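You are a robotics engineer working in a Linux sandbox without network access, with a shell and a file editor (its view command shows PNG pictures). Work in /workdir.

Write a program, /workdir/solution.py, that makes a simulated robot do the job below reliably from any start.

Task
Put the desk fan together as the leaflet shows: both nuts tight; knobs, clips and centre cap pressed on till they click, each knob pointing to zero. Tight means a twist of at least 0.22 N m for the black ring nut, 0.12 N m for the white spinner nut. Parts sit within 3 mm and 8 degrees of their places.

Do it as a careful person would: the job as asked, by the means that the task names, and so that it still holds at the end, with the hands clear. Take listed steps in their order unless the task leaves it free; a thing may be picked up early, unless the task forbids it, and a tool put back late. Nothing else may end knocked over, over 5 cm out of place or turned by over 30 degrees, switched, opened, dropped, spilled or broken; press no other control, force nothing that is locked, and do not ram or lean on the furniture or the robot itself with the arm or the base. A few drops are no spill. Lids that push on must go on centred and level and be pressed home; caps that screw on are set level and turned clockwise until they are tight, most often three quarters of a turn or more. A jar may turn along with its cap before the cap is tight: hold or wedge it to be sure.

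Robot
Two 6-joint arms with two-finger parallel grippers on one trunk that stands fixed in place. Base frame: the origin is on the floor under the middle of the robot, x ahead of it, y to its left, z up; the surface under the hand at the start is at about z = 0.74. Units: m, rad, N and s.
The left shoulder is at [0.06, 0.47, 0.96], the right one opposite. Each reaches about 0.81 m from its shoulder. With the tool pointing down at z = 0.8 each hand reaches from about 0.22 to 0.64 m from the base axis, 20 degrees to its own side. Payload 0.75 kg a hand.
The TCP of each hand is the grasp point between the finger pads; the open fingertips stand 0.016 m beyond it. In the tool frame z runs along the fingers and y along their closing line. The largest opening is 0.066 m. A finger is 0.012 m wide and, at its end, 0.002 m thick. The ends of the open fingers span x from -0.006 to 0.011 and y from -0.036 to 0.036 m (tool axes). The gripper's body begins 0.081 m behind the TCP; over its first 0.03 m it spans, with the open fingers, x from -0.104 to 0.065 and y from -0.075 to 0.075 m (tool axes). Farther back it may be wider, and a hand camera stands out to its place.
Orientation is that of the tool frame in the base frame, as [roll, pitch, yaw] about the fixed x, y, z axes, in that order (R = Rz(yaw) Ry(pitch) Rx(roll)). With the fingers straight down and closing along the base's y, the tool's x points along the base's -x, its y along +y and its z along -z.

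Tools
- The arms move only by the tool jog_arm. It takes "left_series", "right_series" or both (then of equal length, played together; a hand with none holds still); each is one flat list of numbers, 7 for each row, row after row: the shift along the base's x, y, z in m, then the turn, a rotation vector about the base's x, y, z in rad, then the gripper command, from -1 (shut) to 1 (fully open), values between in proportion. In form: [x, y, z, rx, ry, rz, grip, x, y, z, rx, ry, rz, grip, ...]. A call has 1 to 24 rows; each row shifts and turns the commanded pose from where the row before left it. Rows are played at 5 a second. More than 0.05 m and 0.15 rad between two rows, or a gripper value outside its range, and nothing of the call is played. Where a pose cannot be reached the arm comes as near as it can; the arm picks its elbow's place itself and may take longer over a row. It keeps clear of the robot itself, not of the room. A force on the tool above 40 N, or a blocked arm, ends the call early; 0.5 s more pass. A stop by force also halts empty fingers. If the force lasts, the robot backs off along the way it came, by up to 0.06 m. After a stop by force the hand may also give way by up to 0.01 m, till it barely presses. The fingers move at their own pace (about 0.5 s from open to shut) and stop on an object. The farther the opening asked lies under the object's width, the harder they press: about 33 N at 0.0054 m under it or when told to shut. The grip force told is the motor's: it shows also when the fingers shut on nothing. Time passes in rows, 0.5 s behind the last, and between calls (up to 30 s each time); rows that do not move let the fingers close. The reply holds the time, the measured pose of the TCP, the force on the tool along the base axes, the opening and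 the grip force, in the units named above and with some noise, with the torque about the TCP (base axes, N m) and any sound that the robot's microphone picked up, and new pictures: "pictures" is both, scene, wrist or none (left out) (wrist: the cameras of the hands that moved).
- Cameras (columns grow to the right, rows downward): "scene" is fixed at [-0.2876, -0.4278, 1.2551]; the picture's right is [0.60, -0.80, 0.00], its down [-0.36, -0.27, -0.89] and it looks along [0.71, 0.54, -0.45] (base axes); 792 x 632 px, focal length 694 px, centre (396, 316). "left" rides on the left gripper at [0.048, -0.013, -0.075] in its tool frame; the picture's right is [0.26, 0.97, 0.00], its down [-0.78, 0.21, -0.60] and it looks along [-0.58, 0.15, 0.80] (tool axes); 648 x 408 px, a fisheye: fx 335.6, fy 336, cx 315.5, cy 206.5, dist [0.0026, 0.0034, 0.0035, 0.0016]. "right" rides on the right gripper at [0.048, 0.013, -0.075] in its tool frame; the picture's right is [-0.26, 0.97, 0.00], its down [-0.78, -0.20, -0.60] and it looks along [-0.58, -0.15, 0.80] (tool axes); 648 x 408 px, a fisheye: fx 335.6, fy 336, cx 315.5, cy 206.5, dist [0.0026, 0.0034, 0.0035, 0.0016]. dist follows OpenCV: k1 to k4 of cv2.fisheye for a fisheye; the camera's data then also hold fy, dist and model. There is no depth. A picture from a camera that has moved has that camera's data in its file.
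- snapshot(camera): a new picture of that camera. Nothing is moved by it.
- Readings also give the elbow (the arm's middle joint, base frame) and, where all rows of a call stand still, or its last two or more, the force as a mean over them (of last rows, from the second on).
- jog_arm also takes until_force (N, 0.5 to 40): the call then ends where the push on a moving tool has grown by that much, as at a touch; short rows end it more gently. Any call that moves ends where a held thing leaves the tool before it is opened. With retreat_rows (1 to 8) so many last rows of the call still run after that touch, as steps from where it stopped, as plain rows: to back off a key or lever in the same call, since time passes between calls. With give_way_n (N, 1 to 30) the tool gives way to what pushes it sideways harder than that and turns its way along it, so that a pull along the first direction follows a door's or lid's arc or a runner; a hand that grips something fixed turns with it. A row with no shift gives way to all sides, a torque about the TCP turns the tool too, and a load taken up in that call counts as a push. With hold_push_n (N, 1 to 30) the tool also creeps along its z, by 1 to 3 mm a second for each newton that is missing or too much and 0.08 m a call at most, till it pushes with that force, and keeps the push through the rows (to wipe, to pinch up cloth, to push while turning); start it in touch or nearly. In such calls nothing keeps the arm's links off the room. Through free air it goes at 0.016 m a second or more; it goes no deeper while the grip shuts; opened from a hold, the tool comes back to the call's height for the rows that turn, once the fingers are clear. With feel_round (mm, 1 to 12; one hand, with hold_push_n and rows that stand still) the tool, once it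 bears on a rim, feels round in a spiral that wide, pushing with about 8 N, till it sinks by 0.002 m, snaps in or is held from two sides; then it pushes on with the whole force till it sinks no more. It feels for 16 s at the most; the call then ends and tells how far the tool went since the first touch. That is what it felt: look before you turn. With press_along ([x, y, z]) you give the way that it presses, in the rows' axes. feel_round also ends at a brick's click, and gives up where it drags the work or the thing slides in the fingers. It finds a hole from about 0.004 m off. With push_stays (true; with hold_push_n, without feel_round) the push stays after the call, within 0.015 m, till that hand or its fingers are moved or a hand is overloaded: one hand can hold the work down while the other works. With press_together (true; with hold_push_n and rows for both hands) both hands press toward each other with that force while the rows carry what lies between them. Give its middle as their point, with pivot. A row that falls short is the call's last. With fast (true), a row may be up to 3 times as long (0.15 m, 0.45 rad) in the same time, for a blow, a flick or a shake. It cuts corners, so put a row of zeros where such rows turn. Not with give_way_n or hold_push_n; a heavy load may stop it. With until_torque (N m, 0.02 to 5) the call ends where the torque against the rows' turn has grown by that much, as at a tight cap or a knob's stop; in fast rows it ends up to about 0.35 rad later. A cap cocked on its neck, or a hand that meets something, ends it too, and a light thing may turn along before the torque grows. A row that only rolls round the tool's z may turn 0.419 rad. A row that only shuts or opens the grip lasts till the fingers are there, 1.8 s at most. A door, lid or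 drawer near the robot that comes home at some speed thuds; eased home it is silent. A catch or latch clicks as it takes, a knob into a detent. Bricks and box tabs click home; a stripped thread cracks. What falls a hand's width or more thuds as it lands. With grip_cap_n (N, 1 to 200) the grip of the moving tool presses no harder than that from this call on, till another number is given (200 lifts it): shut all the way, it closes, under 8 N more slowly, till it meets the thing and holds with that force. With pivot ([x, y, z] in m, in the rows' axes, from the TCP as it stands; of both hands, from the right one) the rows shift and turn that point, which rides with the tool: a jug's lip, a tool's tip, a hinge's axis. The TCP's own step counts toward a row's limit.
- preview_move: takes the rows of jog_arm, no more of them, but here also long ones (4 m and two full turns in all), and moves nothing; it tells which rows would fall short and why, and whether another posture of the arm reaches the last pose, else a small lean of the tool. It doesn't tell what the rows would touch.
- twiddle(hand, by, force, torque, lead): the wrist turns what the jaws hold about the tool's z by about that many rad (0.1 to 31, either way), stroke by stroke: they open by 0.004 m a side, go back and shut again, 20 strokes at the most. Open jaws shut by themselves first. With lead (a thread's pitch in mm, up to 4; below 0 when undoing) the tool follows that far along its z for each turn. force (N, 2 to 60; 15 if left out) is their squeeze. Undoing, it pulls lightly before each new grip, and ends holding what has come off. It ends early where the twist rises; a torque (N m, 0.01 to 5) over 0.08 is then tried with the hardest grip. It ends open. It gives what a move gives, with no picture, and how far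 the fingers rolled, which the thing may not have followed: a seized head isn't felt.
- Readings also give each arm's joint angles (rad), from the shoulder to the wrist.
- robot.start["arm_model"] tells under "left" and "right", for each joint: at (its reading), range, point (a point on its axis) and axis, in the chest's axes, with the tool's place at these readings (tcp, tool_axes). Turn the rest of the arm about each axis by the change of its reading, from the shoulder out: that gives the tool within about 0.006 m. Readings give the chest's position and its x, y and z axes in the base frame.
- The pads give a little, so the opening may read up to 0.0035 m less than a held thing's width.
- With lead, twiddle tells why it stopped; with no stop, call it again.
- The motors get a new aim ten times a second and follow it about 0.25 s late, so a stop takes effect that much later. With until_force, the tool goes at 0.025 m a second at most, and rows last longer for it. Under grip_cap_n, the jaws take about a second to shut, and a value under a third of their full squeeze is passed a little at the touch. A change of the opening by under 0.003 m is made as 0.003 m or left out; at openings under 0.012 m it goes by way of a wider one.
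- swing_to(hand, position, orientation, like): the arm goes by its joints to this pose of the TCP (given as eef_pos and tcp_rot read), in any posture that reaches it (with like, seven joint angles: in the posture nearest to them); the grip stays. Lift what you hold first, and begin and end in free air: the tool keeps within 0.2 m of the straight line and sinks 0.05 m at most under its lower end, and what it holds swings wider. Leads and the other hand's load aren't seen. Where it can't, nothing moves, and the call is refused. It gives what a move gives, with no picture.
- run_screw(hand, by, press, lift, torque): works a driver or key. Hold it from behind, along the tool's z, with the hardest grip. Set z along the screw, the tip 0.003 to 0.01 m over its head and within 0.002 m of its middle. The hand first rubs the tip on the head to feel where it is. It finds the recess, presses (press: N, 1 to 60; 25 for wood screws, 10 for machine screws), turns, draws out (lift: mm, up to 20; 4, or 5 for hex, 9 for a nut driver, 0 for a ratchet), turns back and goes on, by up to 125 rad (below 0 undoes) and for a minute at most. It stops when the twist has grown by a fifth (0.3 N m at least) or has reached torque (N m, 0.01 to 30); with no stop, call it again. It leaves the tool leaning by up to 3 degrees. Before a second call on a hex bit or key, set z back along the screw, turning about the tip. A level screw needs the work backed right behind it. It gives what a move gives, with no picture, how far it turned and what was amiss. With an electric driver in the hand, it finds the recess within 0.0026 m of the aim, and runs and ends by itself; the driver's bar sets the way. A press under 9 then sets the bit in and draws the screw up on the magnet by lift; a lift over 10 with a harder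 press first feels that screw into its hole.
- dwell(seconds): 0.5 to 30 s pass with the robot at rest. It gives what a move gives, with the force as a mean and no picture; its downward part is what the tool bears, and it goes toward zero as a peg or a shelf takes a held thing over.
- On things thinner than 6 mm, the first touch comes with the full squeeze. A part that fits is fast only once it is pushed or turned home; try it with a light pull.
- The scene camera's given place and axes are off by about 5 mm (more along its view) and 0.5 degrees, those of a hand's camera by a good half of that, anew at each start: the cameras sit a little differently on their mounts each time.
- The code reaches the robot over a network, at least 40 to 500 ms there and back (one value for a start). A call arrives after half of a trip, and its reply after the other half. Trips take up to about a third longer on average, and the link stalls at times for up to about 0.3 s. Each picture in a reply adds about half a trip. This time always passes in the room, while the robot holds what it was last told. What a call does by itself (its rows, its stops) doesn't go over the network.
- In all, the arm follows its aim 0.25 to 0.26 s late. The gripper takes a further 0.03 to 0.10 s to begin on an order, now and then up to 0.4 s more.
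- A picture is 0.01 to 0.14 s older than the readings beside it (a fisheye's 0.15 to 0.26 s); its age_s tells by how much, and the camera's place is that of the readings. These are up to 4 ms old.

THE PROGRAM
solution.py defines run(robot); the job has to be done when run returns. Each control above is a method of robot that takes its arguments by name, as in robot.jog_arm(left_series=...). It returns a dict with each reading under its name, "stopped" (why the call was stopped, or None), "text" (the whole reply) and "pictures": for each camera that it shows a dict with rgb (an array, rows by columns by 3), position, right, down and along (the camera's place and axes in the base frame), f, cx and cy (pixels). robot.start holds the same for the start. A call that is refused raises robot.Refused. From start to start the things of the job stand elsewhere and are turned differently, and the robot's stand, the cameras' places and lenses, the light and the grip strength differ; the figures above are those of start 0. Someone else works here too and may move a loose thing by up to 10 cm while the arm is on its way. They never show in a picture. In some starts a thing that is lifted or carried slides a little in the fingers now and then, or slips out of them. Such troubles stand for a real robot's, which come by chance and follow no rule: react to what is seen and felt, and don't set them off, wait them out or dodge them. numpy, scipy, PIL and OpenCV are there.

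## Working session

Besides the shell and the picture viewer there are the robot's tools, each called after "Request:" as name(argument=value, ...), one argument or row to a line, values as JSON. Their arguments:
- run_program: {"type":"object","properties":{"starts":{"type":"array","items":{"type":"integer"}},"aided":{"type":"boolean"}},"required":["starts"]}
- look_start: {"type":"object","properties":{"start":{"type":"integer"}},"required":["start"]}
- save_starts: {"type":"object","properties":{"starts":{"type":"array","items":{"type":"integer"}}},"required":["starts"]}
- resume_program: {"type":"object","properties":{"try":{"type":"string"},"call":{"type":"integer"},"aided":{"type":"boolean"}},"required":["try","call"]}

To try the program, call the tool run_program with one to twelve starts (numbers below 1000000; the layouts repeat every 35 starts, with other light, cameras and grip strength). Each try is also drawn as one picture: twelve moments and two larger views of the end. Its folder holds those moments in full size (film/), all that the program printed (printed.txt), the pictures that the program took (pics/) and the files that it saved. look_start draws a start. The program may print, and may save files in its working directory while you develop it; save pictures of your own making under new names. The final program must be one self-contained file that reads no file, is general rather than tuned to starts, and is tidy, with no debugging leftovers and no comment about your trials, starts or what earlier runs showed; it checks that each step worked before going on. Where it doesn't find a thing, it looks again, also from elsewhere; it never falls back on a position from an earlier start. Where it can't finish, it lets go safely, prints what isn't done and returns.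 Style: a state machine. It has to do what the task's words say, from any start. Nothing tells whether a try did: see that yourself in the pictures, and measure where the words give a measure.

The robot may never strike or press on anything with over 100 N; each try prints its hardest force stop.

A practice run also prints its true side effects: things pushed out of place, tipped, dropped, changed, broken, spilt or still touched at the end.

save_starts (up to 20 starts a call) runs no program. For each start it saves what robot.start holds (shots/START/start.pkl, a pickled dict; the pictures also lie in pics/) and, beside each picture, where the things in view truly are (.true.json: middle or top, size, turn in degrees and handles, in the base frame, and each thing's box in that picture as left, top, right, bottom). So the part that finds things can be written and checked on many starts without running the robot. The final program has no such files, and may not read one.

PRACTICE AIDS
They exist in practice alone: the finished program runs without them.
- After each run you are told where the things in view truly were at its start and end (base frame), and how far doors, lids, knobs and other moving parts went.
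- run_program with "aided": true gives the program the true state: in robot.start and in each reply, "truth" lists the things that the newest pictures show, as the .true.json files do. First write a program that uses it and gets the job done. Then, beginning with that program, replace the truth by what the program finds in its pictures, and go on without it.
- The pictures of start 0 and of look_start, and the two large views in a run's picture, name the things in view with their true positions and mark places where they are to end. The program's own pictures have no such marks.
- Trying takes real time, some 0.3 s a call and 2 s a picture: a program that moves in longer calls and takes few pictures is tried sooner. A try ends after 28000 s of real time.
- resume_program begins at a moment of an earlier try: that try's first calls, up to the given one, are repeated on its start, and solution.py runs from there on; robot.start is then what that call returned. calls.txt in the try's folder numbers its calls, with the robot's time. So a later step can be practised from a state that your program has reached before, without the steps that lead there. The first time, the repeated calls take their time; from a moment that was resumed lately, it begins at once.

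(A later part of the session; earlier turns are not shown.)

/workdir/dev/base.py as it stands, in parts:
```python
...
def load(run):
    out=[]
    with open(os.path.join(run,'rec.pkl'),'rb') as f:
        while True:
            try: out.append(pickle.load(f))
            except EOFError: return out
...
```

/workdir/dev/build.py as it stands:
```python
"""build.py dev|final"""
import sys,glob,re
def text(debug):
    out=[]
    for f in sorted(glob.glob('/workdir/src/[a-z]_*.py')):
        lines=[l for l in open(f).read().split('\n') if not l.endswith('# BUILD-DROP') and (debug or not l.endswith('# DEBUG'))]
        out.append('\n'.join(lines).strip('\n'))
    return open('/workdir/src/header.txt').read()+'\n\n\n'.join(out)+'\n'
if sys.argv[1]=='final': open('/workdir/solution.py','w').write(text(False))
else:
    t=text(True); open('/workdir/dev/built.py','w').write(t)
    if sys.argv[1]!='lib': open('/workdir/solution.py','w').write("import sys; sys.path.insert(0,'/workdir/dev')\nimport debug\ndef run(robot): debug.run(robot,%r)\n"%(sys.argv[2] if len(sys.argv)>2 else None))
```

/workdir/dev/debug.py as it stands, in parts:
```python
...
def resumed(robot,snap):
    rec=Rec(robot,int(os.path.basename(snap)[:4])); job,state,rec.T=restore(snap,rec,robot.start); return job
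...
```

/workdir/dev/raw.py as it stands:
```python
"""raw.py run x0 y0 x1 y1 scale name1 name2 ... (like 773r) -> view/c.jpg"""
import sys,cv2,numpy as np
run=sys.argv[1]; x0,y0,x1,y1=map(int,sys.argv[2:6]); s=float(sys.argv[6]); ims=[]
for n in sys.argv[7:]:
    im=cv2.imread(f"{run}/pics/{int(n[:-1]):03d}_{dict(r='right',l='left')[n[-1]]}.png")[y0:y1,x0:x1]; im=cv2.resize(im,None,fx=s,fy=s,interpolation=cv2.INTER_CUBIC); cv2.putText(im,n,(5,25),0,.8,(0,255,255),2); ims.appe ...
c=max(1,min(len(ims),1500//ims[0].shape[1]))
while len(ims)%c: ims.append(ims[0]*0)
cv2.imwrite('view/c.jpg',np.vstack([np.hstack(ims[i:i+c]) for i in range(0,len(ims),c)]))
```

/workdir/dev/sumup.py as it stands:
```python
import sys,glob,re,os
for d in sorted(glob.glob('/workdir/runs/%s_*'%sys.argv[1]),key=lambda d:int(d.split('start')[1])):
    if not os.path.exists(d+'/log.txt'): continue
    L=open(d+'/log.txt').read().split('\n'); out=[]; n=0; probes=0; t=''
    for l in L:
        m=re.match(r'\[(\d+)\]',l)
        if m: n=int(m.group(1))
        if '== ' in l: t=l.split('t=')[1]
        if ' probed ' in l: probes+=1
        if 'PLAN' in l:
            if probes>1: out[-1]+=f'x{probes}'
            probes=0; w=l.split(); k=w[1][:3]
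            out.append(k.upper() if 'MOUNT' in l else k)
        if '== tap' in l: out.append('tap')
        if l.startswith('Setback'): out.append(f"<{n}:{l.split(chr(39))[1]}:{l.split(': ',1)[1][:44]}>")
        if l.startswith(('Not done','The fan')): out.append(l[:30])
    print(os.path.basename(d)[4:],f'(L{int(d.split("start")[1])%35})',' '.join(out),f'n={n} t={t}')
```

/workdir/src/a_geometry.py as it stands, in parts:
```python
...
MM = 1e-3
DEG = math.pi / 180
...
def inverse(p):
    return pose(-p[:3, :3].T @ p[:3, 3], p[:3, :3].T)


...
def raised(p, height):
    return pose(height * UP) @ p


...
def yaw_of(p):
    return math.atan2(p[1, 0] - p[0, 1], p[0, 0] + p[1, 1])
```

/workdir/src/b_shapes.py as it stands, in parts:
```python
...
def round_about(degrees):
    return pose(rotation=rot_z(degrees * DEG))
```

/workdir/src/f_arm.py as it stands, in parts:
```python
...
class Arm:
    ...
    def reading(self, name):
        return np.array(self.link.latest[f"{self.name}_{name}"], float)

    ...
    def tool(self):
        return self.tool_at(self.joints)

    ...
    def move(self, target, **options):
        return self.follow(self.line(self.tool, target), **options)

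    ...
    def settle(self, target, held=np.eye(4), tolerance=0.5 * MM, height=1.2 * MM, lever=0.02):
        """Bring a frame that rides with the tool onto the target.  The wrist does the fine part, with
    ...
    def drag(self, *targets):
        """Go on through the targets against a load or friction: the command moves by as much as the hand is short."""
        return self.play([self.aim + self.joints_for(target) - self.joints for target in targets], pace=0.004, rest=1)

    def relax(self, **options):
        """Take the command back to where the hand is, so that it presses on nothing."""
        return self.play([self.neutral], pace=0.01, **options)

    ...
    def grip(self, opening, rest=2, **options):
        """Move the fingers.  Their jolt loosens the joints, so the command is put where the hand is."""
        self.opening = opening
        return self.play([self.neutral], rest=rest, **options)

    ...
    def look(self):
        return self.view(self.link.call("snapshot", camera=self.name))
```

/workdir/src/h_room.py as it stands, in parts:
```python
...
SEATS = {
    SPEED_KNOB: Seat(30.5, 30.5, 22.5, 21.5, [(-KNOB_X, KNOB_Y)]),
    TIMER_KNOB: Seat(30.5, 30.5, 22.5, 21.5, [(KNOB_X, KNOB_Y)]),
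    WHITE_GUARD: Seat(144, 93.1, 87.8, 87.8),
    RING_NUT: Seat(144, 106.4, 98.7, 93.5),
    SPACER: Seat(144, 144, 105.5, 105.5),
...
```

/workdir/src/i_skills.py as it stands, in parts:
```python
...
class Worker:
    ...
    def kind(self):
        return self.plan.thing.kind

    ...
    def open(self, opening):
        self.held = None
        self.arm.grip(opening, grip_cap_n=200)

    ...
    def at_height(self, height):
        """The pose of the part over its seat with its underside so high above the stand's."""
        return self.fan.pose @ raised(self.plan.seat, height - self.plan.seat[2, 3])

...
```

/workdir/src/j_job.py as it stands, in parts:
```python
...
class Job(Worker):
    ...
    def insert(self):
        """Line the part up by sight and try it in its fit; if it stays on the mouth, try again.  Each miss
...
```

View /workdir/view/c.jpg

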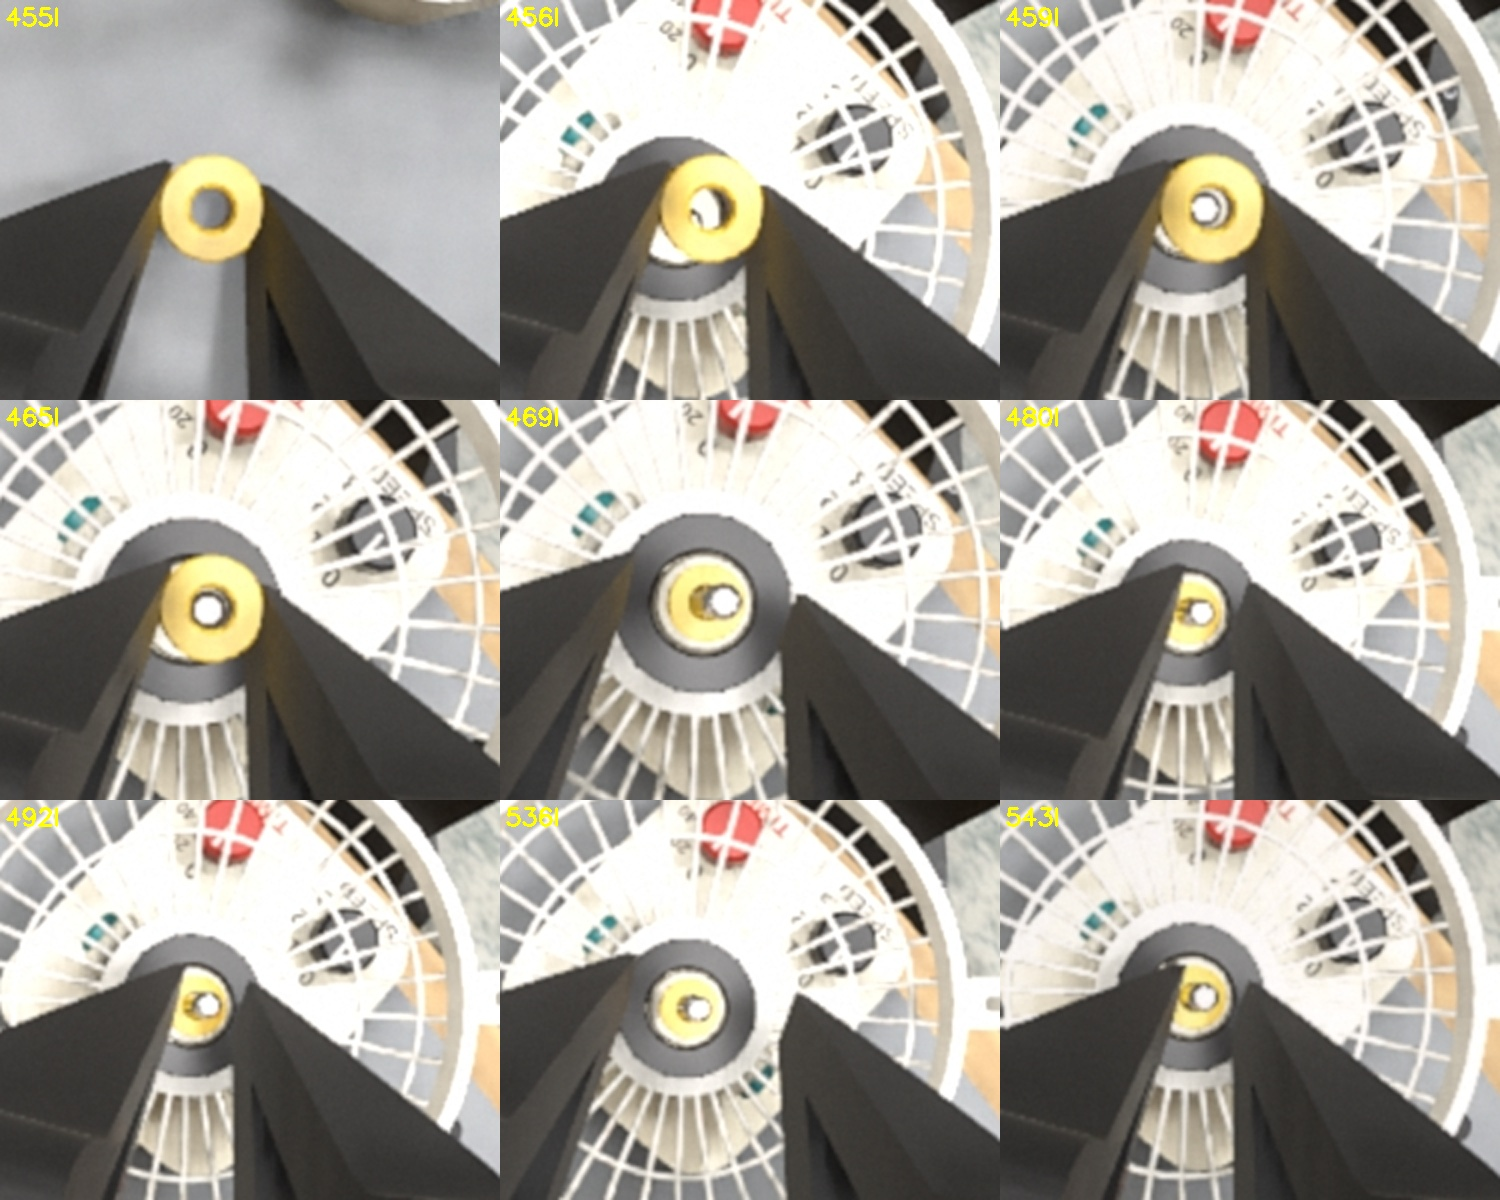

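```bash
cd /workdir && cat > dev/sheet.py <<'E'
"""sheet.py run first last [scale] -> view/c.jpg: all hand pictures in a range, small"""
import sys,cv2,glob,os,numpy as np
run,a,b=sys.argv[1],int(sys.argv[2]),int(sys.argv[3]); s=float(sys.argv[4]) if len(sys.argv)>4 else .3
fs=sorted([f for f in glob.glob(run+'/pics/*.png') if a<=int(os.path.basename(f).split('_')[0])<=b],key=lambda f:int(os.path.basename(f).split('_')[0]))
ims=[]
for f in fs:
    im=cv2.resize(cv2.imread(f),(int(648*s),int(408*s)),interpolation=cv2.INTER_AREA); cv2.putText(im,os.path.basename(f).replace('_left.png','l').replace('_right.png','r'),(3,int(408*s)-5),0,.5,(0,255,255),1); ims.append(im)
c=1560//ims[0].shape[1]
while len(ims)%c: ims.append(ims[0]*0)
cv2.imwrite('view/c.jpg',np.vstack([np.hstack(ims[i:i+c]) for i in range(0,len(ims),c)]))
E
python dev/sheet.py runs/061_start202 165 330; python dev/sumup.py 060 | head -30; cat dev/t_yaw.py | head -30
```

```text
start128 (L23) spa sta sta SPEx2 TIM WHI RIN SPAx2 PRO SPI TEA CLIx2 CLIx2 cli CLI cli CLI CEN The fan is put together. n=713 t=1955 cpu=179
start129 (L24) cli cli sta spe SPE TIM tap WHI RINx2 SPA PRO spi SPI TEA CLI CLIx2 CLIx2 cli CLI CEN The fan is put together. n=738 t=1698 cpu=159
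start131 (L26) spe sta sta SPEx2 tim TIMx2 WHIx2 rin RIN SPA PRO SPI TEA CLI <591:seat:the clip does not go down>x2 CLI CLI CLI cli CLI CEN The fan is put together. n=752 t=1875 cpu=158
start133 (L28) spe cli sta sta SPE <141:approach:the speed knob is not where it was> SPE SPEx2 TIM WHI rin RIN SPA PRO SPI TEAx3 CLI CLI CLI CLI CEN The fan is put together. n=807 t=1943 cpu=208
start136 (L31) spe tim spi <54:approach:the spinner nut is not where it was> spi sta sta SPE TIM tap WHI <246:offer:stopped in row 9 (left hand): the held thing> WHI RIN SPA PRO SPIx4 TEA CLI CLI cli CLI cli CLI CEN The fan is put together. n=799 t=2081 cpu=337
start138 (L33) cen cen spi cli cli sta sta sta SPEx2 TIM WHI RIN SPAx2 PRO SPIx2 TEA <600:inspect:the teal guard is not in its place> CLI CLI tapx2 CLI cli cli cli CLI CEN The fan is put together. n=861 t=1932 cpu=254
start143 (L3) spi cli sta SPEx2 tim TIM WHIx2 rin RINx2 SPA PROx2 spi SPI TEAx6 CLI <695:approach:the clip is not where it was> CLIx2 CLI CLI cli CLI CEN The fan is put together. n=877 t=1965 cpu=201
start144 (L4) cen cli cli cli sta sta spe SPE TIM WHI RIN SPA PROx2 SPIx2 TEA CLI CLI CLI cli CLI CEN The fan is put together. n=756 t=1782 cpu=191
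start145 (L5) tim spi cli cli cli sta sta SPE TIM WHIx3 rin rin RIN SPAx2 PROx3 SPIx3 TEA CLI CLI <685:approach:the clip is not where it was> CLI CLI <764:insert:the clip does not go on>x2 CLI <796:insert:the clip does not go on>x2 CLIx2 cli CLI CEN The fan is put together. n=929 t=2115 cpu=210
start146 (L6) tim spi cli sta SPE TIM WHI <184:offer:the fan does not show where it should stand> WHIx2 RIN SPAx2 PRO SPI TEA CLI CLI <657:insert:the clip does not go on>x2 CLI <695:insert:the clip does not go on>x2 CLI CLIx2 cli CLI CEN The fan is put together. n=840 t=1912 cpu=238
start147 (L7) spa sta spe SPEx2 TIM tap WHI RIN SPA PRO SPI TEA CLI tap CLI CLI CLI tap CEN The fan is put together. n=673 t=1596 cpu=179
start148 (L8) cli cli cen cen cli cli sta sta SPE tim TIM WHI rin rin <293:approach:the ring nut is not where it was> RIN SPA PROx2 SPI TEAx2 CLI CLI CLI cli CLIx2 CEN The fan is put together. n=800 t=1888 cpu=216
import sys,re; sys.path.insert(0,'/workdir/dev')
from debug import *
for run in sorted(glob.glob(f'/workdir/runs/{sys.argv[1]}_*')):
    R=Replay(run,0,10**9).R; marks={}
    for l in open(run+'/log.txt'):
        m=re.match(r'\[(\d+)\] (?:== (tighten|catch_thread|rehearse|press|tap))',l)
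        if m: marks[int(m.group(1))]=m.group(2)[:3]
    out=[]; last=None; on=False
    for n in sorted(R):
        t=[t for t in R[n][3].get('truth',[]) if t['name']=='small white guard' and t['centre'][2]>.855 and t['centre'][2]<.862]
        if t:
            v=(round(t[0]['centre'][0]*1e3),round(t[0]['centre'][1]*1e3),round(t[0]['yaw']))
            if last is None or max(abs(a-b) for a,b in zip(v,last))>int(sys.argv[2]): out.append(f'{n}:{v[0]},{v[1]},{v[2]}'); last=v
        if n in marks and last: out.append(marks[n].upper())
    print(run[-3:],*out)
```

View /workdir/view/c.jpg

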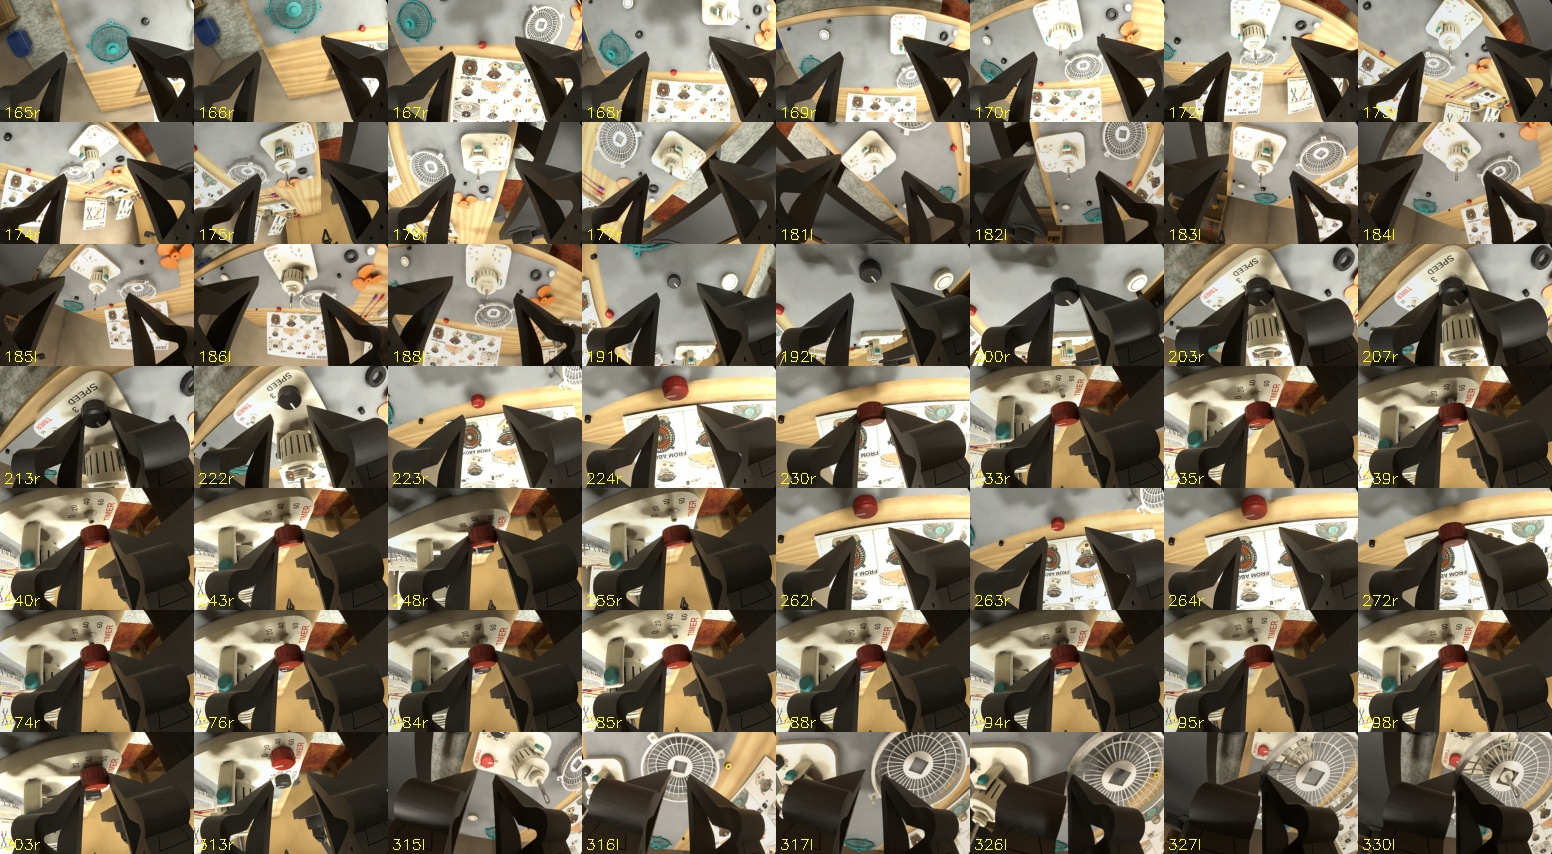

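```bash
cd /workdir && cat > dev/t_knob.py <<'E'
import sys,re,glob
for r in sys.argv[1:]:
  for run in sorted(glob.glob(f'/workdir/runs/{r}_*')):
    on=False
    try: L=open(run+'/log.txt').read().split('\n')
    except Exception: continue
    for l in L:
        if 'PLAN' in l:
            if on: print(out)
            on='knob' in l and 'MOUNT' in l
            if on: m=re.search(r'PLAN (\w+) knob (\w+) .* lean (-?\d+) cost ([\d.]+)',l); out=f"{r}/{run[-3:]} {m[1][0]} {m[2][0]} lean {m[3]:>3} c{m[4]} "
        elif on:
            m=re.search(r'loose .* yaw (-?\d+) tilt.*TRUE .* yaw (-?[\d.]+)',l)
            if m: out+=f"L{(float(m[1])-float(m[2])+180)%360-180:.0f} "
            m=re.search(r'part-seat \[(.*?)\] TRUE-seat .* yaw (-?\d+)',l)
            if m: out+=f"{float(m[1].split()[-1]):.0f}/{m[2]} "
            m=re.search(r'on fan sup (\S+) d \[(.*?)\].* yaw (-?\d+)',l)
            if m: out+=f"END {float(m[2].split()[-1]):.0f}/{m[3]} "
            if l.startswith('Setback'): out+='SETBACK '
E
python dev/t_knob.py 060 057 | sort -k5,5n | cut -c1-150
```

```text
057/128 s r lean  20 c0.7 L-1 L-1 1/1 0/-1 -1/-1 END -1/-1 
057/128 t l lean  20 c1.6 L0 
057/128 t l lean  20 c1.8 L1 L38 SETBACK 
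057/128 t l lean  20 c2.2 L0 
057/129 s r lean  20 c0.7 L-1 L0 1/1 -0/1 -0/1 1/1 -2/0 0/1 END -0/0 
057/129 t r lean  20 c1.5 L-1 L0 0/1 -0/1 -1/1 END 2/2 END 2/2 
057/131 s r lean  20 c0.6 L0 L-1 0/1 -0/1 1/1 END -0/0 
057/131 t l lean  20 c1.1 L-1 L-1 -0/0 0/1 0/1 END 1/1 
057/132 s r lean  20 c0.5 L1 L0 1/-1 -2/-2 2/-1 END -1/-1 
057/132 t r lean  20 c0.5 L0 L0 0/1 -0/0 -0/1 END -0/0 
057/133 s l lean  20 c0.6 L1 L1 -1/-2 2/-1 -2/-2 END -1/-1 END -1/-1 
057/133 t r lean  20 c0.5 L0 L1 -0/2 0/2 2/3 END 2/3 
057/134 s l lean  20 c1.3 L-1 L-1 0/0 0/0 1/0 END 1/1 
057/134 t r lean  20 c0.5 L-1 L0 2/2 -1/0 -0/2 END 2/2 
057/136 s r lean  20 c0.6 L-2 L-2 0/-2 -0/-2 1/-2 END -1/-3 
057/136 t r lean  20 c0.6 L-1 L-1 1/0 1/-2 -1/-3 END 0/-2 SETBACK END -1/-2 END -2/-3 
057/138 s l lean  20 c0.6 L0 L-1 1/1 -0/0 0/0 END -0/-1 
057/138 t r lean  20 c0.7 L1 
057/139 s l lean  20 c0.6 L-1 L-1 0/-1 -0/-1 0/-1 0/-1 -1/-1 0/-1 0/0 -1/-1 0/1 END 0/1 
057/139 t r lean  20 c0.6 L-1 L0 -0/-1 1/0 -2/-2 END -2/-3 
057/140 s r lean  20 c0.6 L-1 L0 1/1 -0/0 1/0 0/0 1/-1 1/-1 END -1/-1 
057/140 t r lean  20 c0.6 L-1 L-1 -0/2 -0/2 -0/2 END 1/1 
057/141 s l lean  20 c0.7 L0 L1 -0/0 1/0 1/-1 END 1/2 
057/141 t r lean  20 c0.7 L2 L1 -1/1 2/2 2/0 1/0 2/-1 1/-3 -1/-3 1/-2 -2/-2 END -3/-4 
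057/142 s r lean  20 c2.0 L0 L-1 0/0 0/0 -0/0 END 0/0 
057/142 t l lean  20 c0.7 L0 L0 -1/1 0/2 0/1 END 1/1 
060/128 s r lean  20 c1.4 L-2 L0 0/0 -0/0 -1/0 -1/0 -1/0 1/2 END 2/2 
060/128 t l lean  20 c1.5 L1 L1 4/2 -1/-2 -0/-2 END -0/-2 
060/129 s r lean  20 c0.9 L-1 L0 5/4 0/-1 1/2 END 1/1 
060/129 t r lean  20 c1.5 L-1 L0 -1/1 1/2 0/0 END -0/-1 END 0/0 
060/131 s r lean  20 c0.6 L-1 L-1 -0/0 1/0 0/-1 1/-1 -0/-2 0/-2 END -2/-2 
060/131 t l lean  20 c0.8 L0 L0 1/0 -1/-1 0/0 -0/0 1/0 0/0 END 1/0 
060/133 s l lean  20 c0.7 L0 L1 1/0 -0/-1 -1/-1 -1/-1 -0/0 -0/0 END 1/2 
060/133 s l lean  20 c0.9 L1 L-9 SETBACK 
060/133 t r lean  20 c0.5 L-1 L1 -0/2 -0/2 2/2 END 3/3 
060/136 s r lean  20 c0.6 L-1 L0 -1/-1 1/-1 0/-2 END -1/-2 
060/136 t r lean  20 c0.6 L0 L-1 1/1 -1/0 1/0 END 2/3 END 2/2 
060/138 s l lean  20 c0.5 L0 L-1 -1/0 -0/1 0/1 1/1 -1/0 0/1 END -0/0 
060/138 t r lean  20 c0.6 L-1 L0 1/-1 0/-1 -1/-1 END -0/-1 
060/143 s r lean  20 c0.7 L-1 L0 -0/-1 0/-1 0/0 2/0 -1/-2 1/0 END -0/-1 
060/143 t r lean  20 c1.2 L0 L0 0/0 -0/0 -0/0 END 0/0 
060/144 s l lean  20 c0.5 L0 L0 0/0 0/0 1/0 END 0/1 
060/144 t r lean  20 c0.6 L0 L0 -1/1 0/1 0/1 END -0/1 
060/145 s l lean  20 c0.7 L1 L1 -0/0 1/0 0/0 END 0/1 
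060/145 t r lean  20 c0.6 L-1 L1 2/3 -3/1 2/4 END 3/5 
060/146 s l lean  20 c0.6 L-2 L0 0/0 1/0 1/0 END -0/0 
060/146 t r lean  20 c0.5 L0 L0 -2/0 0/1 -2/1 END 1/1 
060/147 s l lean  20 c0.8 L-1 L0 10/12 1/2 -1/1 0/0 1/-1 0/0 END 0/0 
060/147 t l lean  20 c2.4 L-1 L0 1/0 -0/0 1/0 END 5/7 END 5/6 
060/148 s r lean  20 c1.4 L0 L0 1/0 -0/-1 -2/-1 END -2/-1 
060/148 t l lean  20 c0.7 L-1 L-1 1/3 3/3 -2/0 END 0/1 
057/138 t r lean  30 c1.4 L0 L0 1/-2 -1/-3 -1/-3 END -1/-3 
057/132 t r lean  40 c1.8 L2 L1 L2 
057/139 t r lean  40 c2.3 L-1 L-2 L2 
060/133 s l lean  40 c1.6 L2 L1 L-1 
```

```bash
cd /workdir && python dev/raw.py runs/061_start202 220 30 420 210 2.4 264r 272r 274r 303r 313r 222r
```

```text
(no output)
```

View /workdir/view/c.jpg

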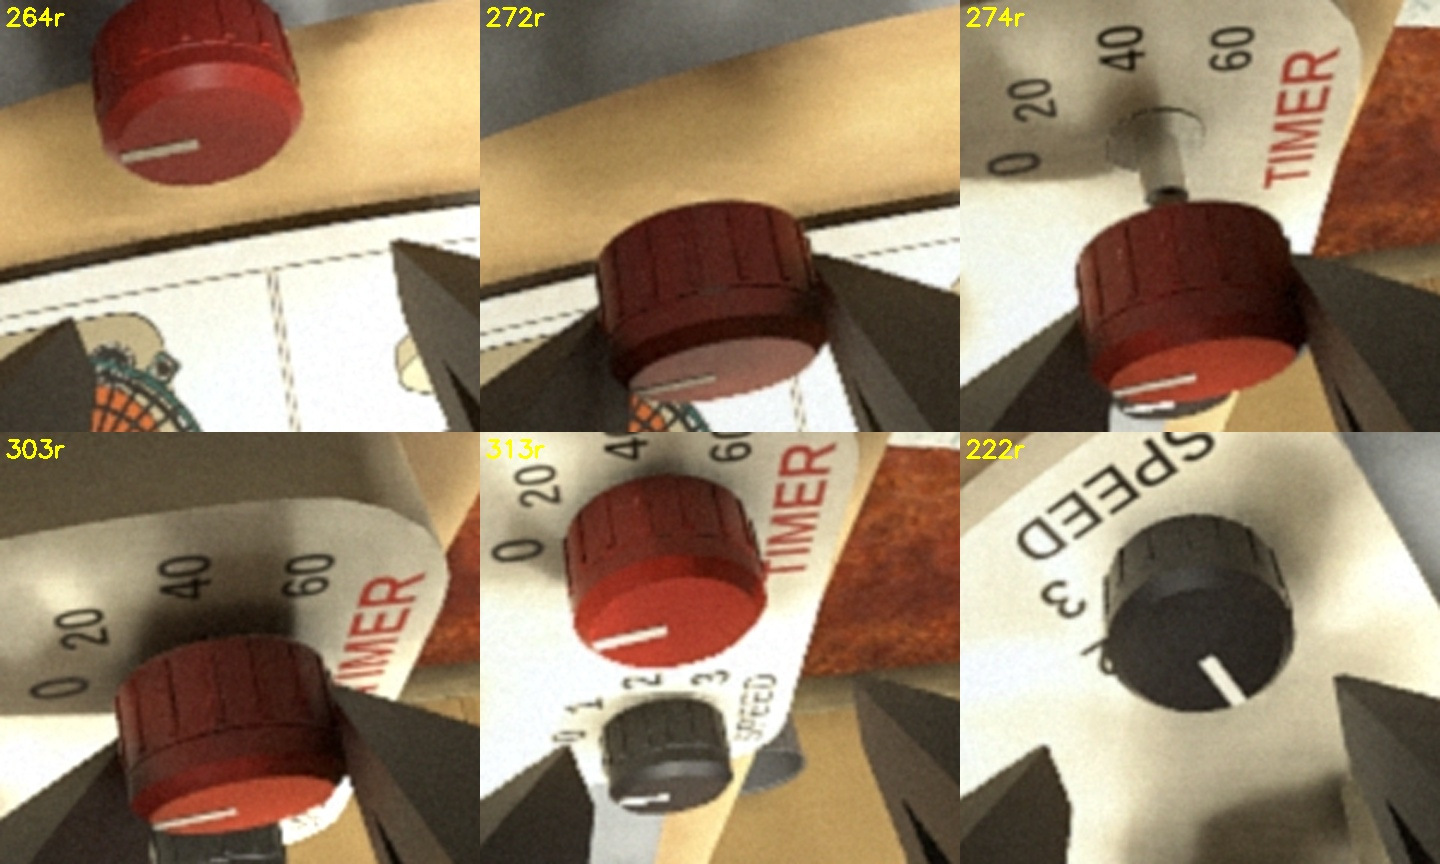

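```bash
cd /workdir && grep -n "PLAN timer" -A48 runs/060_start147/log.txt | cut -c1-190 | tail -42; ls runs/060_start147/snap | sed -n 28,48p | tr '\n' ' '; cat dev/xp.py | head -30
```

```text
80-[156] == offer t=483 cpu=131
81-[158]   held sup 0.73/78 d [-0.  -0.   0.   0.5 -0.4  0.6]  
82-[158]   fan sup 0.61/361 d [-0.5 -0.1  0.9 -0.4  0.8 -0.5] part-seat [-1.6 -1.9 19.2  1.1 -1.1  0.6] TRUE-seat [-3.  -1.3 19.5] yaw 0 tilt 1
83-[158] == insert t=493 cpu=132
84-[160]   held sup 0.76/77 d [-0.   0.1  0.   0.2 -0.4 -0.6]  
85-[160]   fan sup 0.58/368 d [-0.   0.3 -0.5  0.   0.5  0. ] part-seat [-0.6  0.4 15.7  0.2 -1.1 -0.1] TRUE-seat [-2.   0.7 15.5] yaw 0 tilt 2
86-[166]   aimed [  0.   -0.8  11.5   2.2 -21.    1.6] F=[0.5 0.  1.1] gap=25.1 TRUE-seat [-1.  -0.3 20.5] yaw 0 tilt 2
87-[168]   probed 0.3 F=[-1.4  6.1  1.9] gap=25.1 TRUE-seat [-0.   0.7  3.5] yaw 0 tilt 2
88-[169]   held sup 0.75/78 d [ 0.   0.1 -0.   0.4  0.2  0.6]  
89-[169]   fan sup 0.58/302 d [-0.2 -0.3 -0.2 -0.1  0.1 -0.1] part-seat [ 1.7  0.6  3.2  0.8 -1.1  0.8] TRUE-seat [-0.   0.7  3.5] yaw 0 tilt 2
90-[170]   seated -0.5 F=[-3.1  7.9  5.6] gap=25.1 TRUE-seat [-0.   0.7  0.5] yaw 0 tilt 2
91-[170] == press t=514 cpu=133
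92-[171]   bear 4 F=[-3.3 12.2  8.7] gap=25.1 
93-[172]   bear 8 F=[ 1.2 -3.3 15.5] gap=25.1 
94-[173]   bear 12 F=[ 2.9 -7.6 19.2] gap=25.1 
95-[174]   bear 16 F=[-0.3  7.8 20.9] gap=24.8 
96-[175]   bear 20 F=[-3.3 12.4 25.7] gap=24.8 
97-[177] == inspect t=526 cpu=133
98-[178]   fan sup 0.66/396 d [ 0.5  0.3  0.3  0.  -0.3  0.1]  
99-[178]   on fan sup 0.80/97 d [ 1.4  0.3 -0.1 -1.7  0.1  5.3]  TRUE-seat [ 0.7 -0.9  0.5] yaw 7 tilt 0
100-[178] == tap t=528 cpu=134
101-[183]   bear 8 F=[ 2.7 -8.7 16. ] gap=0.0 
102-[184] !! heard: snap
103-[184]   bear 14 F=[-3.4 10.  19.9] gap=0.0 
104-[188] == inspect t=545 cpu=134
105-[189]   fan sup 0.72/410 d [ 0.6  0.   0.4  0.3 -0.9 -0.3]  
106-[189]   on fan sup 0.82/81 d [ 1.1 -0.7 -0.1 -2.2  0.2  5.1]  TRUE-seat [-0.   0.7 -0.5] yaw 6 tilt 0
107-[189] == choose t=546 cpu=135
108-   PLAN white guard left at [555.3 173.7] lean -0 cost 0.0 MOUNT [0. 0.]
109-[189] == rehearse t=546 cpu=135
110-[190]   fan sup 0.66/351 d [ 0.1  0.6  0.5 -0.3  0.1  0.6]  
111-[190] == approach t=551 cpu=135
112-[191]   loose sup 0.88/335 d [ 0.6  1.  -1.2 -0.2  0.3  0.1] at [555.9 174.7 746.8] yaw 12 tilt 0 TRUE [560. 174. 772.] yaw -78.0 tilt 0
113-[192]   loose sup 0.90/246 d [-0.5 -0.   0.   0.7  0.  90. ] at [555.4 174.7 746.8] yaw 102 tilt 0 TRUE [560. 174. 772.] yaw -78.0 tilt 0
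114-[192] == take t=559 cpu=137
115-[202]   shut [  1.9 -74.4  45.6] F=[-7.2  3.2 -0.3] gap=2.4 
116-[203]   held sup 0.84/197 d [-1.  -0.5 -0.3 -0.3  0.3 -0.7]  
117-[203] == offer t=580 cpu=137
118-[204]   held sup 0.80/194 d [-1.1 -0.1 -0.6  0.7 -0.9 -1.3]  
119-[204]   fan sup 0.50/170 d [ 0.4  0.1 -0.1  0.  -0.  -0. ] part-seat [-2.4 -2.3 67.8  0.6 -1.2 -1.8] TRUE [359. -23. 927.] yaw -79.0 tilt 2
120-[206] == insert t=590 cpu=138
121-[208]   held sup 0.86/181 d [-0.   0.  -0.1  0.  -0.1 -0.5]  
0186_let_go.pkl 0188_inspect.pkl 0189_choose.pkl 0189_rehearse.pkl 0190_approach.pkl 0203_carry.pkl 0203_offer.pkl 0206_insert.pkl 0212_let_go.pkl 0212_seat.pkl 0214_inspect.pkl 0215_approach.pkl 0215_choose.pkl 0223_carry.pkl 0223_offer.pkl 0227_insert.pkl 0233_seat.pkl 0234_catch_thread.pkl 0237_regrip.pkl 0241_screw.pkl 0244_regrip.pkl """experiment harness (aided)"""
import sys; sys.path.insert(0,'/workdir/dev'); sys.path.insert(0,'/workdir/src')
from base import Rec, extra, truth, load
from f_arm import *
from scipy.optimize import least_squares
import pickle, os
np.set_printoptions(precision=2,suppress=True,linewidth=200)
NAMES={'stand':('desk fan stand',(0,-22,72)),'white guard':('small white guard',(0,0,24.5)),'teal guard':('small teal guard',(0,0,22)),'propeller':('small orange propeller',(5.5,1.5,10)),
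 'spacer':('hub spacer',(0,0,4.2)),'speed knob':('black speed knob',(0,0,8)),'timer knob':('red timer knob',(0,0,8)),'ring nut':('black ring nut',(0,0,5)),'spinner nut':('white spinner nut',(0,0,7.3)),'clip':('rim clip',(0,0,6.3)),'cap':('centre cap',(0,0,7))}
BODIES={k.name:k.body for k in(STAND,SPEED_KNOB,TIMER_KNOB,WHITE_GUARD,RING_NUT,SPACER,PROPELLER,SPINNER_NUT,TEAL_GUARD,CLIP,CAP)}; BODIES['cap']=CAP.body
U=np.array([1e3]*3+[57.3]*3)
class X:
    def __init__(s,robot):
        s.robot=Rec(robot)
        if len(robot.start.get('pictures') or {})<3:
            d=pickle.load(open(f'/workdir/shots/{start_no()%35}/start.pkl','rb')); d.pop('truth',None); robot.start=s.robot.start={**d,**robot.start,'pictures':d['pictures']}
        s.link=Link(s.robot); s.arms={h:Arm(s.link,h) for h in('left','right')}; s.T={}; s.note(robot.start)
        call=s.link.call
        def c(control,**kw):
            r=call(control,**kw); s.note(r); return r
        s.link.call=c
    def note(s,r):
        for k,(n,c) in NAMES.items():
            t=truth(r,n)
            if t: s.T[k]=t
    def tp(s,k,i=0):
        t=s.T[k][i]; R=rot_z(t['yaw']*DEG); return pose(np.array(t['centre'])-R@np.array(NAMES[k][1])*MM,R)
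    def say(s,a,t='',*keys):
        r=s.link.latest; T=a.tool
        print(f"[{s.robot.n}] {t} t={r['time_s']} p={T[:3,3]*1e3} F={r[a.name+'_contact_force']} M={r[a.name+'_torque']} gap={a.gap*1e3:.1f} gf={r[a.name+'_gripper_force']} {extra(r)}")
```

```bash
cd /workdir && python dev/build.py lib && cat > solution.py <<'E'
import sys; sys.path.insert(0,'/workdir/dev')
from debug import *
def run(robot):
    j=resumed(robot,'/workdir/runs/060_start147/snap/0188_inspect.pkl'); arm=j.arm
    def say(t):
        arm.look(); T=j.link.robot.T
        print(t,'knob',T['timer knob'][0]['centre'],T['timer knob'][0]['yaw'],'stand',T['stand'][0]['centre'],T['stand'][0]['yaw'],'hand yaw',round(yaw_of(arm.tool@inverse(g))/DEG,1),'F',arm.reading('contact_force'),'M',arm.reading('torque')*100)
    g=j.at_height(SEATS[j.kind].end)@inverse(j.plan.goal)@j.plan.end
    j.open(j.kind.opening); say('start')
    arm.settle(raised(g,12*MM),height=3*MM); arm.move(g,rest=1,pace=.012); arm.settle(g,tolerance=1*MM)
    held=inverse(arm.tool)@j.at_height(SEATS[j.kind].end)
    arm.grip(0,rest=3,grip_cap_n=200); say('gripped')
    base=arm.tool@held
    for a in (-3,-6,-9,-14):
        arm.move(base@round_about(a)@inverse(held),free=False,pace=.004,rest=1); say(f'turn {a}')
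    arm.relax(); say('relaxed')
    for h in (2,2,2,3,3):
        arm.drag(raised(arm.tool,h*MM)); say('pull')
    arm.move(raised(arm.tool,-10*MM),free=False,pace=.004,rest=1); arm.relax(); j.open(j.kind.release); say('open')
E
```

```text
(no output)
```

Request:
resume_program(
  try="runs/060_start147",
  call=188,
  aided=true,
)

```text
start 147: the program ran to its end; ended at 583 s after 35 calls; force stops 0; side effects: none; picture: runs/062_start147/film.png
truly, at the start (base frame, m): desk fan stand middle [0.389, -0.029, 0.82], turned -77.0 degrees; small white guard middle [0.56, 0.174, 0.772], turned -78.0 degrees; hub spacer middle [0.505, -0.031, 0.752], turned 63.0 degrees; small orange propeller middle [0.356, 0.171, 0.758], turned -90.0 degrees; small teal guard middle [0.479, -0.233, 0.77], turned 3.0 degrees; black speed knob middle [0.308, 0.354, 0.753], turned 61.0 degrees; red timer knob middle [0.384, 0.083, 0.756], turned 82.0 degrees; black ring nut middle [0.553, 0.338, 0.753], turned 46.0 degrees; white spinner nut middle [0.432, 0.344, 0.755], turned 139.0 degrees; rim clip middle [0.55, -0.335, 0.754], turned -104.0 degrees; rim clip middle [0.349, -0.237, 0.754], turned 76.0 degrees; rim clip middle [0.395, -0.443, 0.746], turned 27.0 degrees; rim clip middle [0.272, -0.313, 0.754], turned 94.0 degrees; centre cap middle [0.321, -0.298, 0.755], turned -138.0 degrees; grey work board middle [0.447, -0.043, 0.744], turned -90.0 degrees
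truly, at the end (base frame, m): desk fan stand middle [0.339, -0.023, 0.82], turned -78.0 degrees; small white guard middle [0.56, 0.174, 0.772], turned -78.0 degrees; hub spacer middle [0.55, -0.056, 0.752], turned 37.0 degrees; small orange propeller middle [0.356, 0.171, 0.758], turned -90.0 degrees; small teal guard middle [0.479, -0.233, 0.77], turned 3.0 degrees; black speed knob middle [0.29, -0.001, 0.777], turned -78.0 degrees; red timer knob middle [0.302, -0.064, 0.777], turned -81.0 degrees; black ring nut middle [0.553, 0.338, 0.753], turned 46.0 degrees; white spinner nut middle [0.432, 0.344, 0.755], turned 139.0 degrees; rim clip middle [0.55, -0.335, 0.754], turned -104.0 degrees; rim clip middle [0.349, -0.237, 0.754], turned 76.0 degrees; rim clip middle [0.395, -0.443, 0.746], turned 27.0 degrees; rim clip middle [0.272, -0.314, 0.754], turned 95.0 degrees; centre cap middle [0.321, -0.298, 0.755], turned -138.0 degrees; grey work board middle [0.447, -0.043, 0.744], turned -90.0 degrees
start knob [0.306, -0.067, 0.777] -70.0 stand [0.341, -0.026, 0.82] -76.0 hand yaw 1.6 F [-3.5 10.1 -0.1] M [-14. -10.  -3.]
gripped knob [0.306, -0.067, 0.777] -70.0 stand [0.341, -0.026, 0.82] -76.0 hand yaw -0.1 F [  4.  -14.7   1.1] M [24. 15.  4.]
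turn -3 knob [0.305, -0.066, 0.777] -72.0 stand [0.341, -0.025, 0.82] -77.0 hand yaw -3.0 F [ 2.  -5.6 -7.5] M [-8.  6. -2.]
turn -6 knob [0.305, -0.066, 0.777] -75.0 stand [0.341, -0.025, 0.82] -77.0 hand yaw -6.2 F [  5.2 -17.2  -3.2] M [25. -2.  8.]
turn -9 knob [0.305, -0.066, 0.777] -78.0 stand [0.341, -0.025, 0.82] -77.0 hand yaw -9.1 F [ 2.3 -8.9 -6. ] M [-11.   0.   1.]
turn -14 knob [0.305, -0.066, 0.777] -82.0 stand [0.341, -0.025, 0.82] -77.0 hand yaw -13.9 F [  3.2 -11.   -4.3] M [ 4. -1.  4.]
relaxed knob [0.305, -0.066, 0.777] -82.0 stand [0.341, -0.025, 0.82] -77.0 hand yaw -14.2 F [ 2.5 -7.   0.1] M [34. 14.  6.]
pull knob [0.305, -0.066, 0.777] -82.0 stand [0.341, -0.025, 0.82] -77.0 hand yaw -14.3 F [ 1.6 -4.7 -2.5] M [15.  2.  2.]
pull knob [0.305, -0.066, 0.777] -82.0 stand [0.341, -0.025, 0.82] -77.0 hand yaw -14.3 F [ 0.1 -5.2 -5.4] M [ 3. -8. -3.]
pull knob [0.305, -0.066, 0.777] -82.0 stand [0.34, -0.025, 0.82] -77.0 hand yaw -14.4 F [ 1.2 -5.1 -5.5] M [-14. -12.  -9.]
pull knob [0.304, -0.065, 0.777] -82.0 stand [0.34, -0.025, 0.82] -78.0 hand yaw -14.3 F [ 2.9 -9.9 -7.4] M [-28. -14. -14.]
pull knob [0.303, -0.064, 0.777] -82.0 stand [0.339, -0.024, 0.82] -78.0 hand yaw -14.2 F [  3.8 -12.5  -8.3] M [-31. -19. -12.]
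open knob [0.302, -0.064, 0.777] -81.0 stand [0.339, -0.023, 0.82] -78.0 hand yaw -14.6 F [  3.9 -10.5  -1.3] M [16. 11.  5.]
```

```bash
cd /workdir && python - <<'E'
import json,glob,os
for run,a,b in (('061_start211',400,470),):
    fs=sorted(glob.glob(f'runs/{run}/pics/*.json'),key=lambda f:int(os.path.basename(f).split('_')[0]))
    print([(os.path.basename(f)[:-5],[round(x,2) for x in json.load(open(f))['position']]) for f in fs if a<=int(os.path.basename(f).split('_')[0])<=b])
E
grep -v "jog_arm$\|snapshot$" runs/061_start2{05,11,12}/calls.txt | head; grep -h "left the tool" runs/0[45]*/log.txt runs/060*/log.txt | grep '!!' | wc -l;  grep "left the tool" runs/0[45]*/log.txt runs/060*/log.txt | grep Setback | cut -c1-110; ls -d runs/0[45]*/log.txt runs/060*/log.txt | wc -l; grep "slipped out" runs/0[45]*/log.txt runs/060*/log.txt | cut -c1-110
```

```text
[('401_left', [0.33, 0.35, 0.92]), ('402_left', [0.39, 0.34, 0.87]), ('407_left', [0.39, 0.34, 0.87]), ('408_left', [0.33, 0.03, 0.99]), ('411_left', [0.34, 0.03, 0.99]), ('419_left', [0.34, 0.03, 0.98]), ('423_left', [0.34, 0.03, 0.97]), ('424_left', [0.31, 0.03, 0.99]), ('425_left', [0.26, 0.23, 0.94]), ('426_left', [0.29, 0.24, 0.88]), ('431_left', [0.29, 0.24, 0.87]), ('435_left', [0.29, 0.24, 1.04]), ('436_left', [0.23, 0.39, 1.07]), ('437_left', [0.35, 0.4, 1.07]), ('438_left', [0.47, 0.38, 1.07]), ('440_left', [0.43, 0.13, 1.06]), ('441_left', [0.33, 0.11, 1.07]), ('442_left', [0.22, 0.11, 1.07]), ('444_right', [0.23, -0.39, 1.07]), ('445_right', [0.34, -0.4, 1.07]), ('446_right', [0.46, -0.39, 1.07]), ('447_right', [0.44, -0.15, 1.07]), ('448_right', [0.34, -0.13, 1.07]), ('449_right', [0.23, -0.12, 1.07]), ('450_right', [0.24, 0.01, 1.05]), ('451_right', [0.25, -0.11, 1.04]), ('452_right', [0.31, -0.2,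 0.99]), ('453_right', [0.42, -0.1, 1.06]), ('457_left', [0.41, 0.07, 1.06]), ('458_left', [0.31, 0.19, 0.99]), ('459_left', [0.18, 0.19, 1.0]), ('460_left', [0.22, -0.03, 1.05]), ('462_left', [0.32, 0.04, 1.02]), ('466_left', [0.23, 0.43, 1.07]), ('467_left', [0.35, 0.44, 1.07]), ('468_left', [0.46, 0.43, 1.07]), ('469_left', [0.44, 0.17, 1.07]), ('470_left', [0.33, 0.16, 1.07])]
9
runs/048_start119/log.txt:Setback in step 'offer': stopped in row 12 (left hand): the held thing left the tool
runs/051_start119/log.txt:Setback in step 'put_down': stopped in row 15 (left hand): the held thing left the t
runs/057_start133/log.txt:Setback in step 'recover': stopped in row 4 (right hand): the held thing left the to
runs/057_start136/log.txt:Setback in step 'offer': stopped in row 10 (right hand): the held thing left the too
runs/057_start138/log.txt:Setback in step 'offer': stopped in row 18 (right hand): the held thing left the too
runs/057_start138/log.txt:Setback in step 'insert': stopped in row 6 (right hand): the held thing left the too
runs/060_start136/log.txt:Setback in step 'offer': stopped in row 9 (left hand): the held thing left the tool;
63
runs/057_start133/log.txt:Setback in step 'offer': the clip has slipped out
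```

```bash
cd /workdir && python dev/sheet.py runs/061_start211 355 415
```

```text
(no output)
```

View /workdir/view/c.jpg

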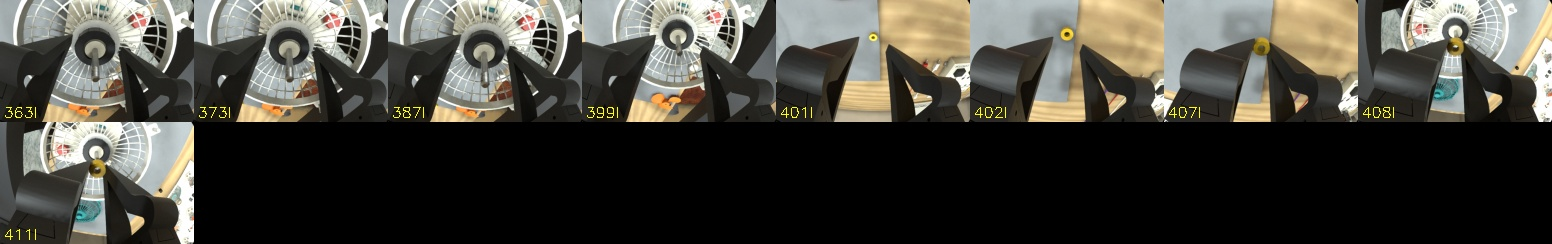

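```bash
cd /workdir && python dev/sheet.py runs/061_start211 425 437 0.6; for r in 048_start119 051_start119 057_start133 057_start136 057_start138 060_start136; do awk -v r=$r '/PLAN/{p=$0} /!!.*left the tool/{print r, substr(p,1,80), $1}' runs/$r/log.txt; done
```

```text
048_start119    PLAN white guard left at [475.9 304. ] lean -0 cost 0.0 MOUNT [0. 0.] [220]
051_start119  [224]
057_start133    PLAN clip right at [ 395.  -387.2] lean 10 cost 1.0 MOUNT [ 59.6 -59.6] [865]
057_start133    PLAN clip right at [ 445.  -242.3] lean -0 cost 1.2 MOUNT [ 59.6 -59.6] [1017]
057_start136    PLAN clip right at [ 426.4 -226.9] lean -0 cost 0.9 MOUNT [59.6 59.6] [1026]
057_start136    PLAN centre cap right at [ 492.  -343.2] lean -0 cost 0.3 MOUNT [0. 0.] [1395]
057_start138    PLAN clip right at [ 525.4 -184.2] lean 10 cost 0.8 MOUNT [ 59.6 -59.6] [660]
057_start138    PLAN clip right at [ 383.4 -147.8] lean 10 cost 0.8 MOUNT [ 59.6 -59.6] [1169]
060_start136    PLAN white guard left at [517.8 157.5] lean -0 cost 0.0 MOUNT [0. 0.] [246]
```

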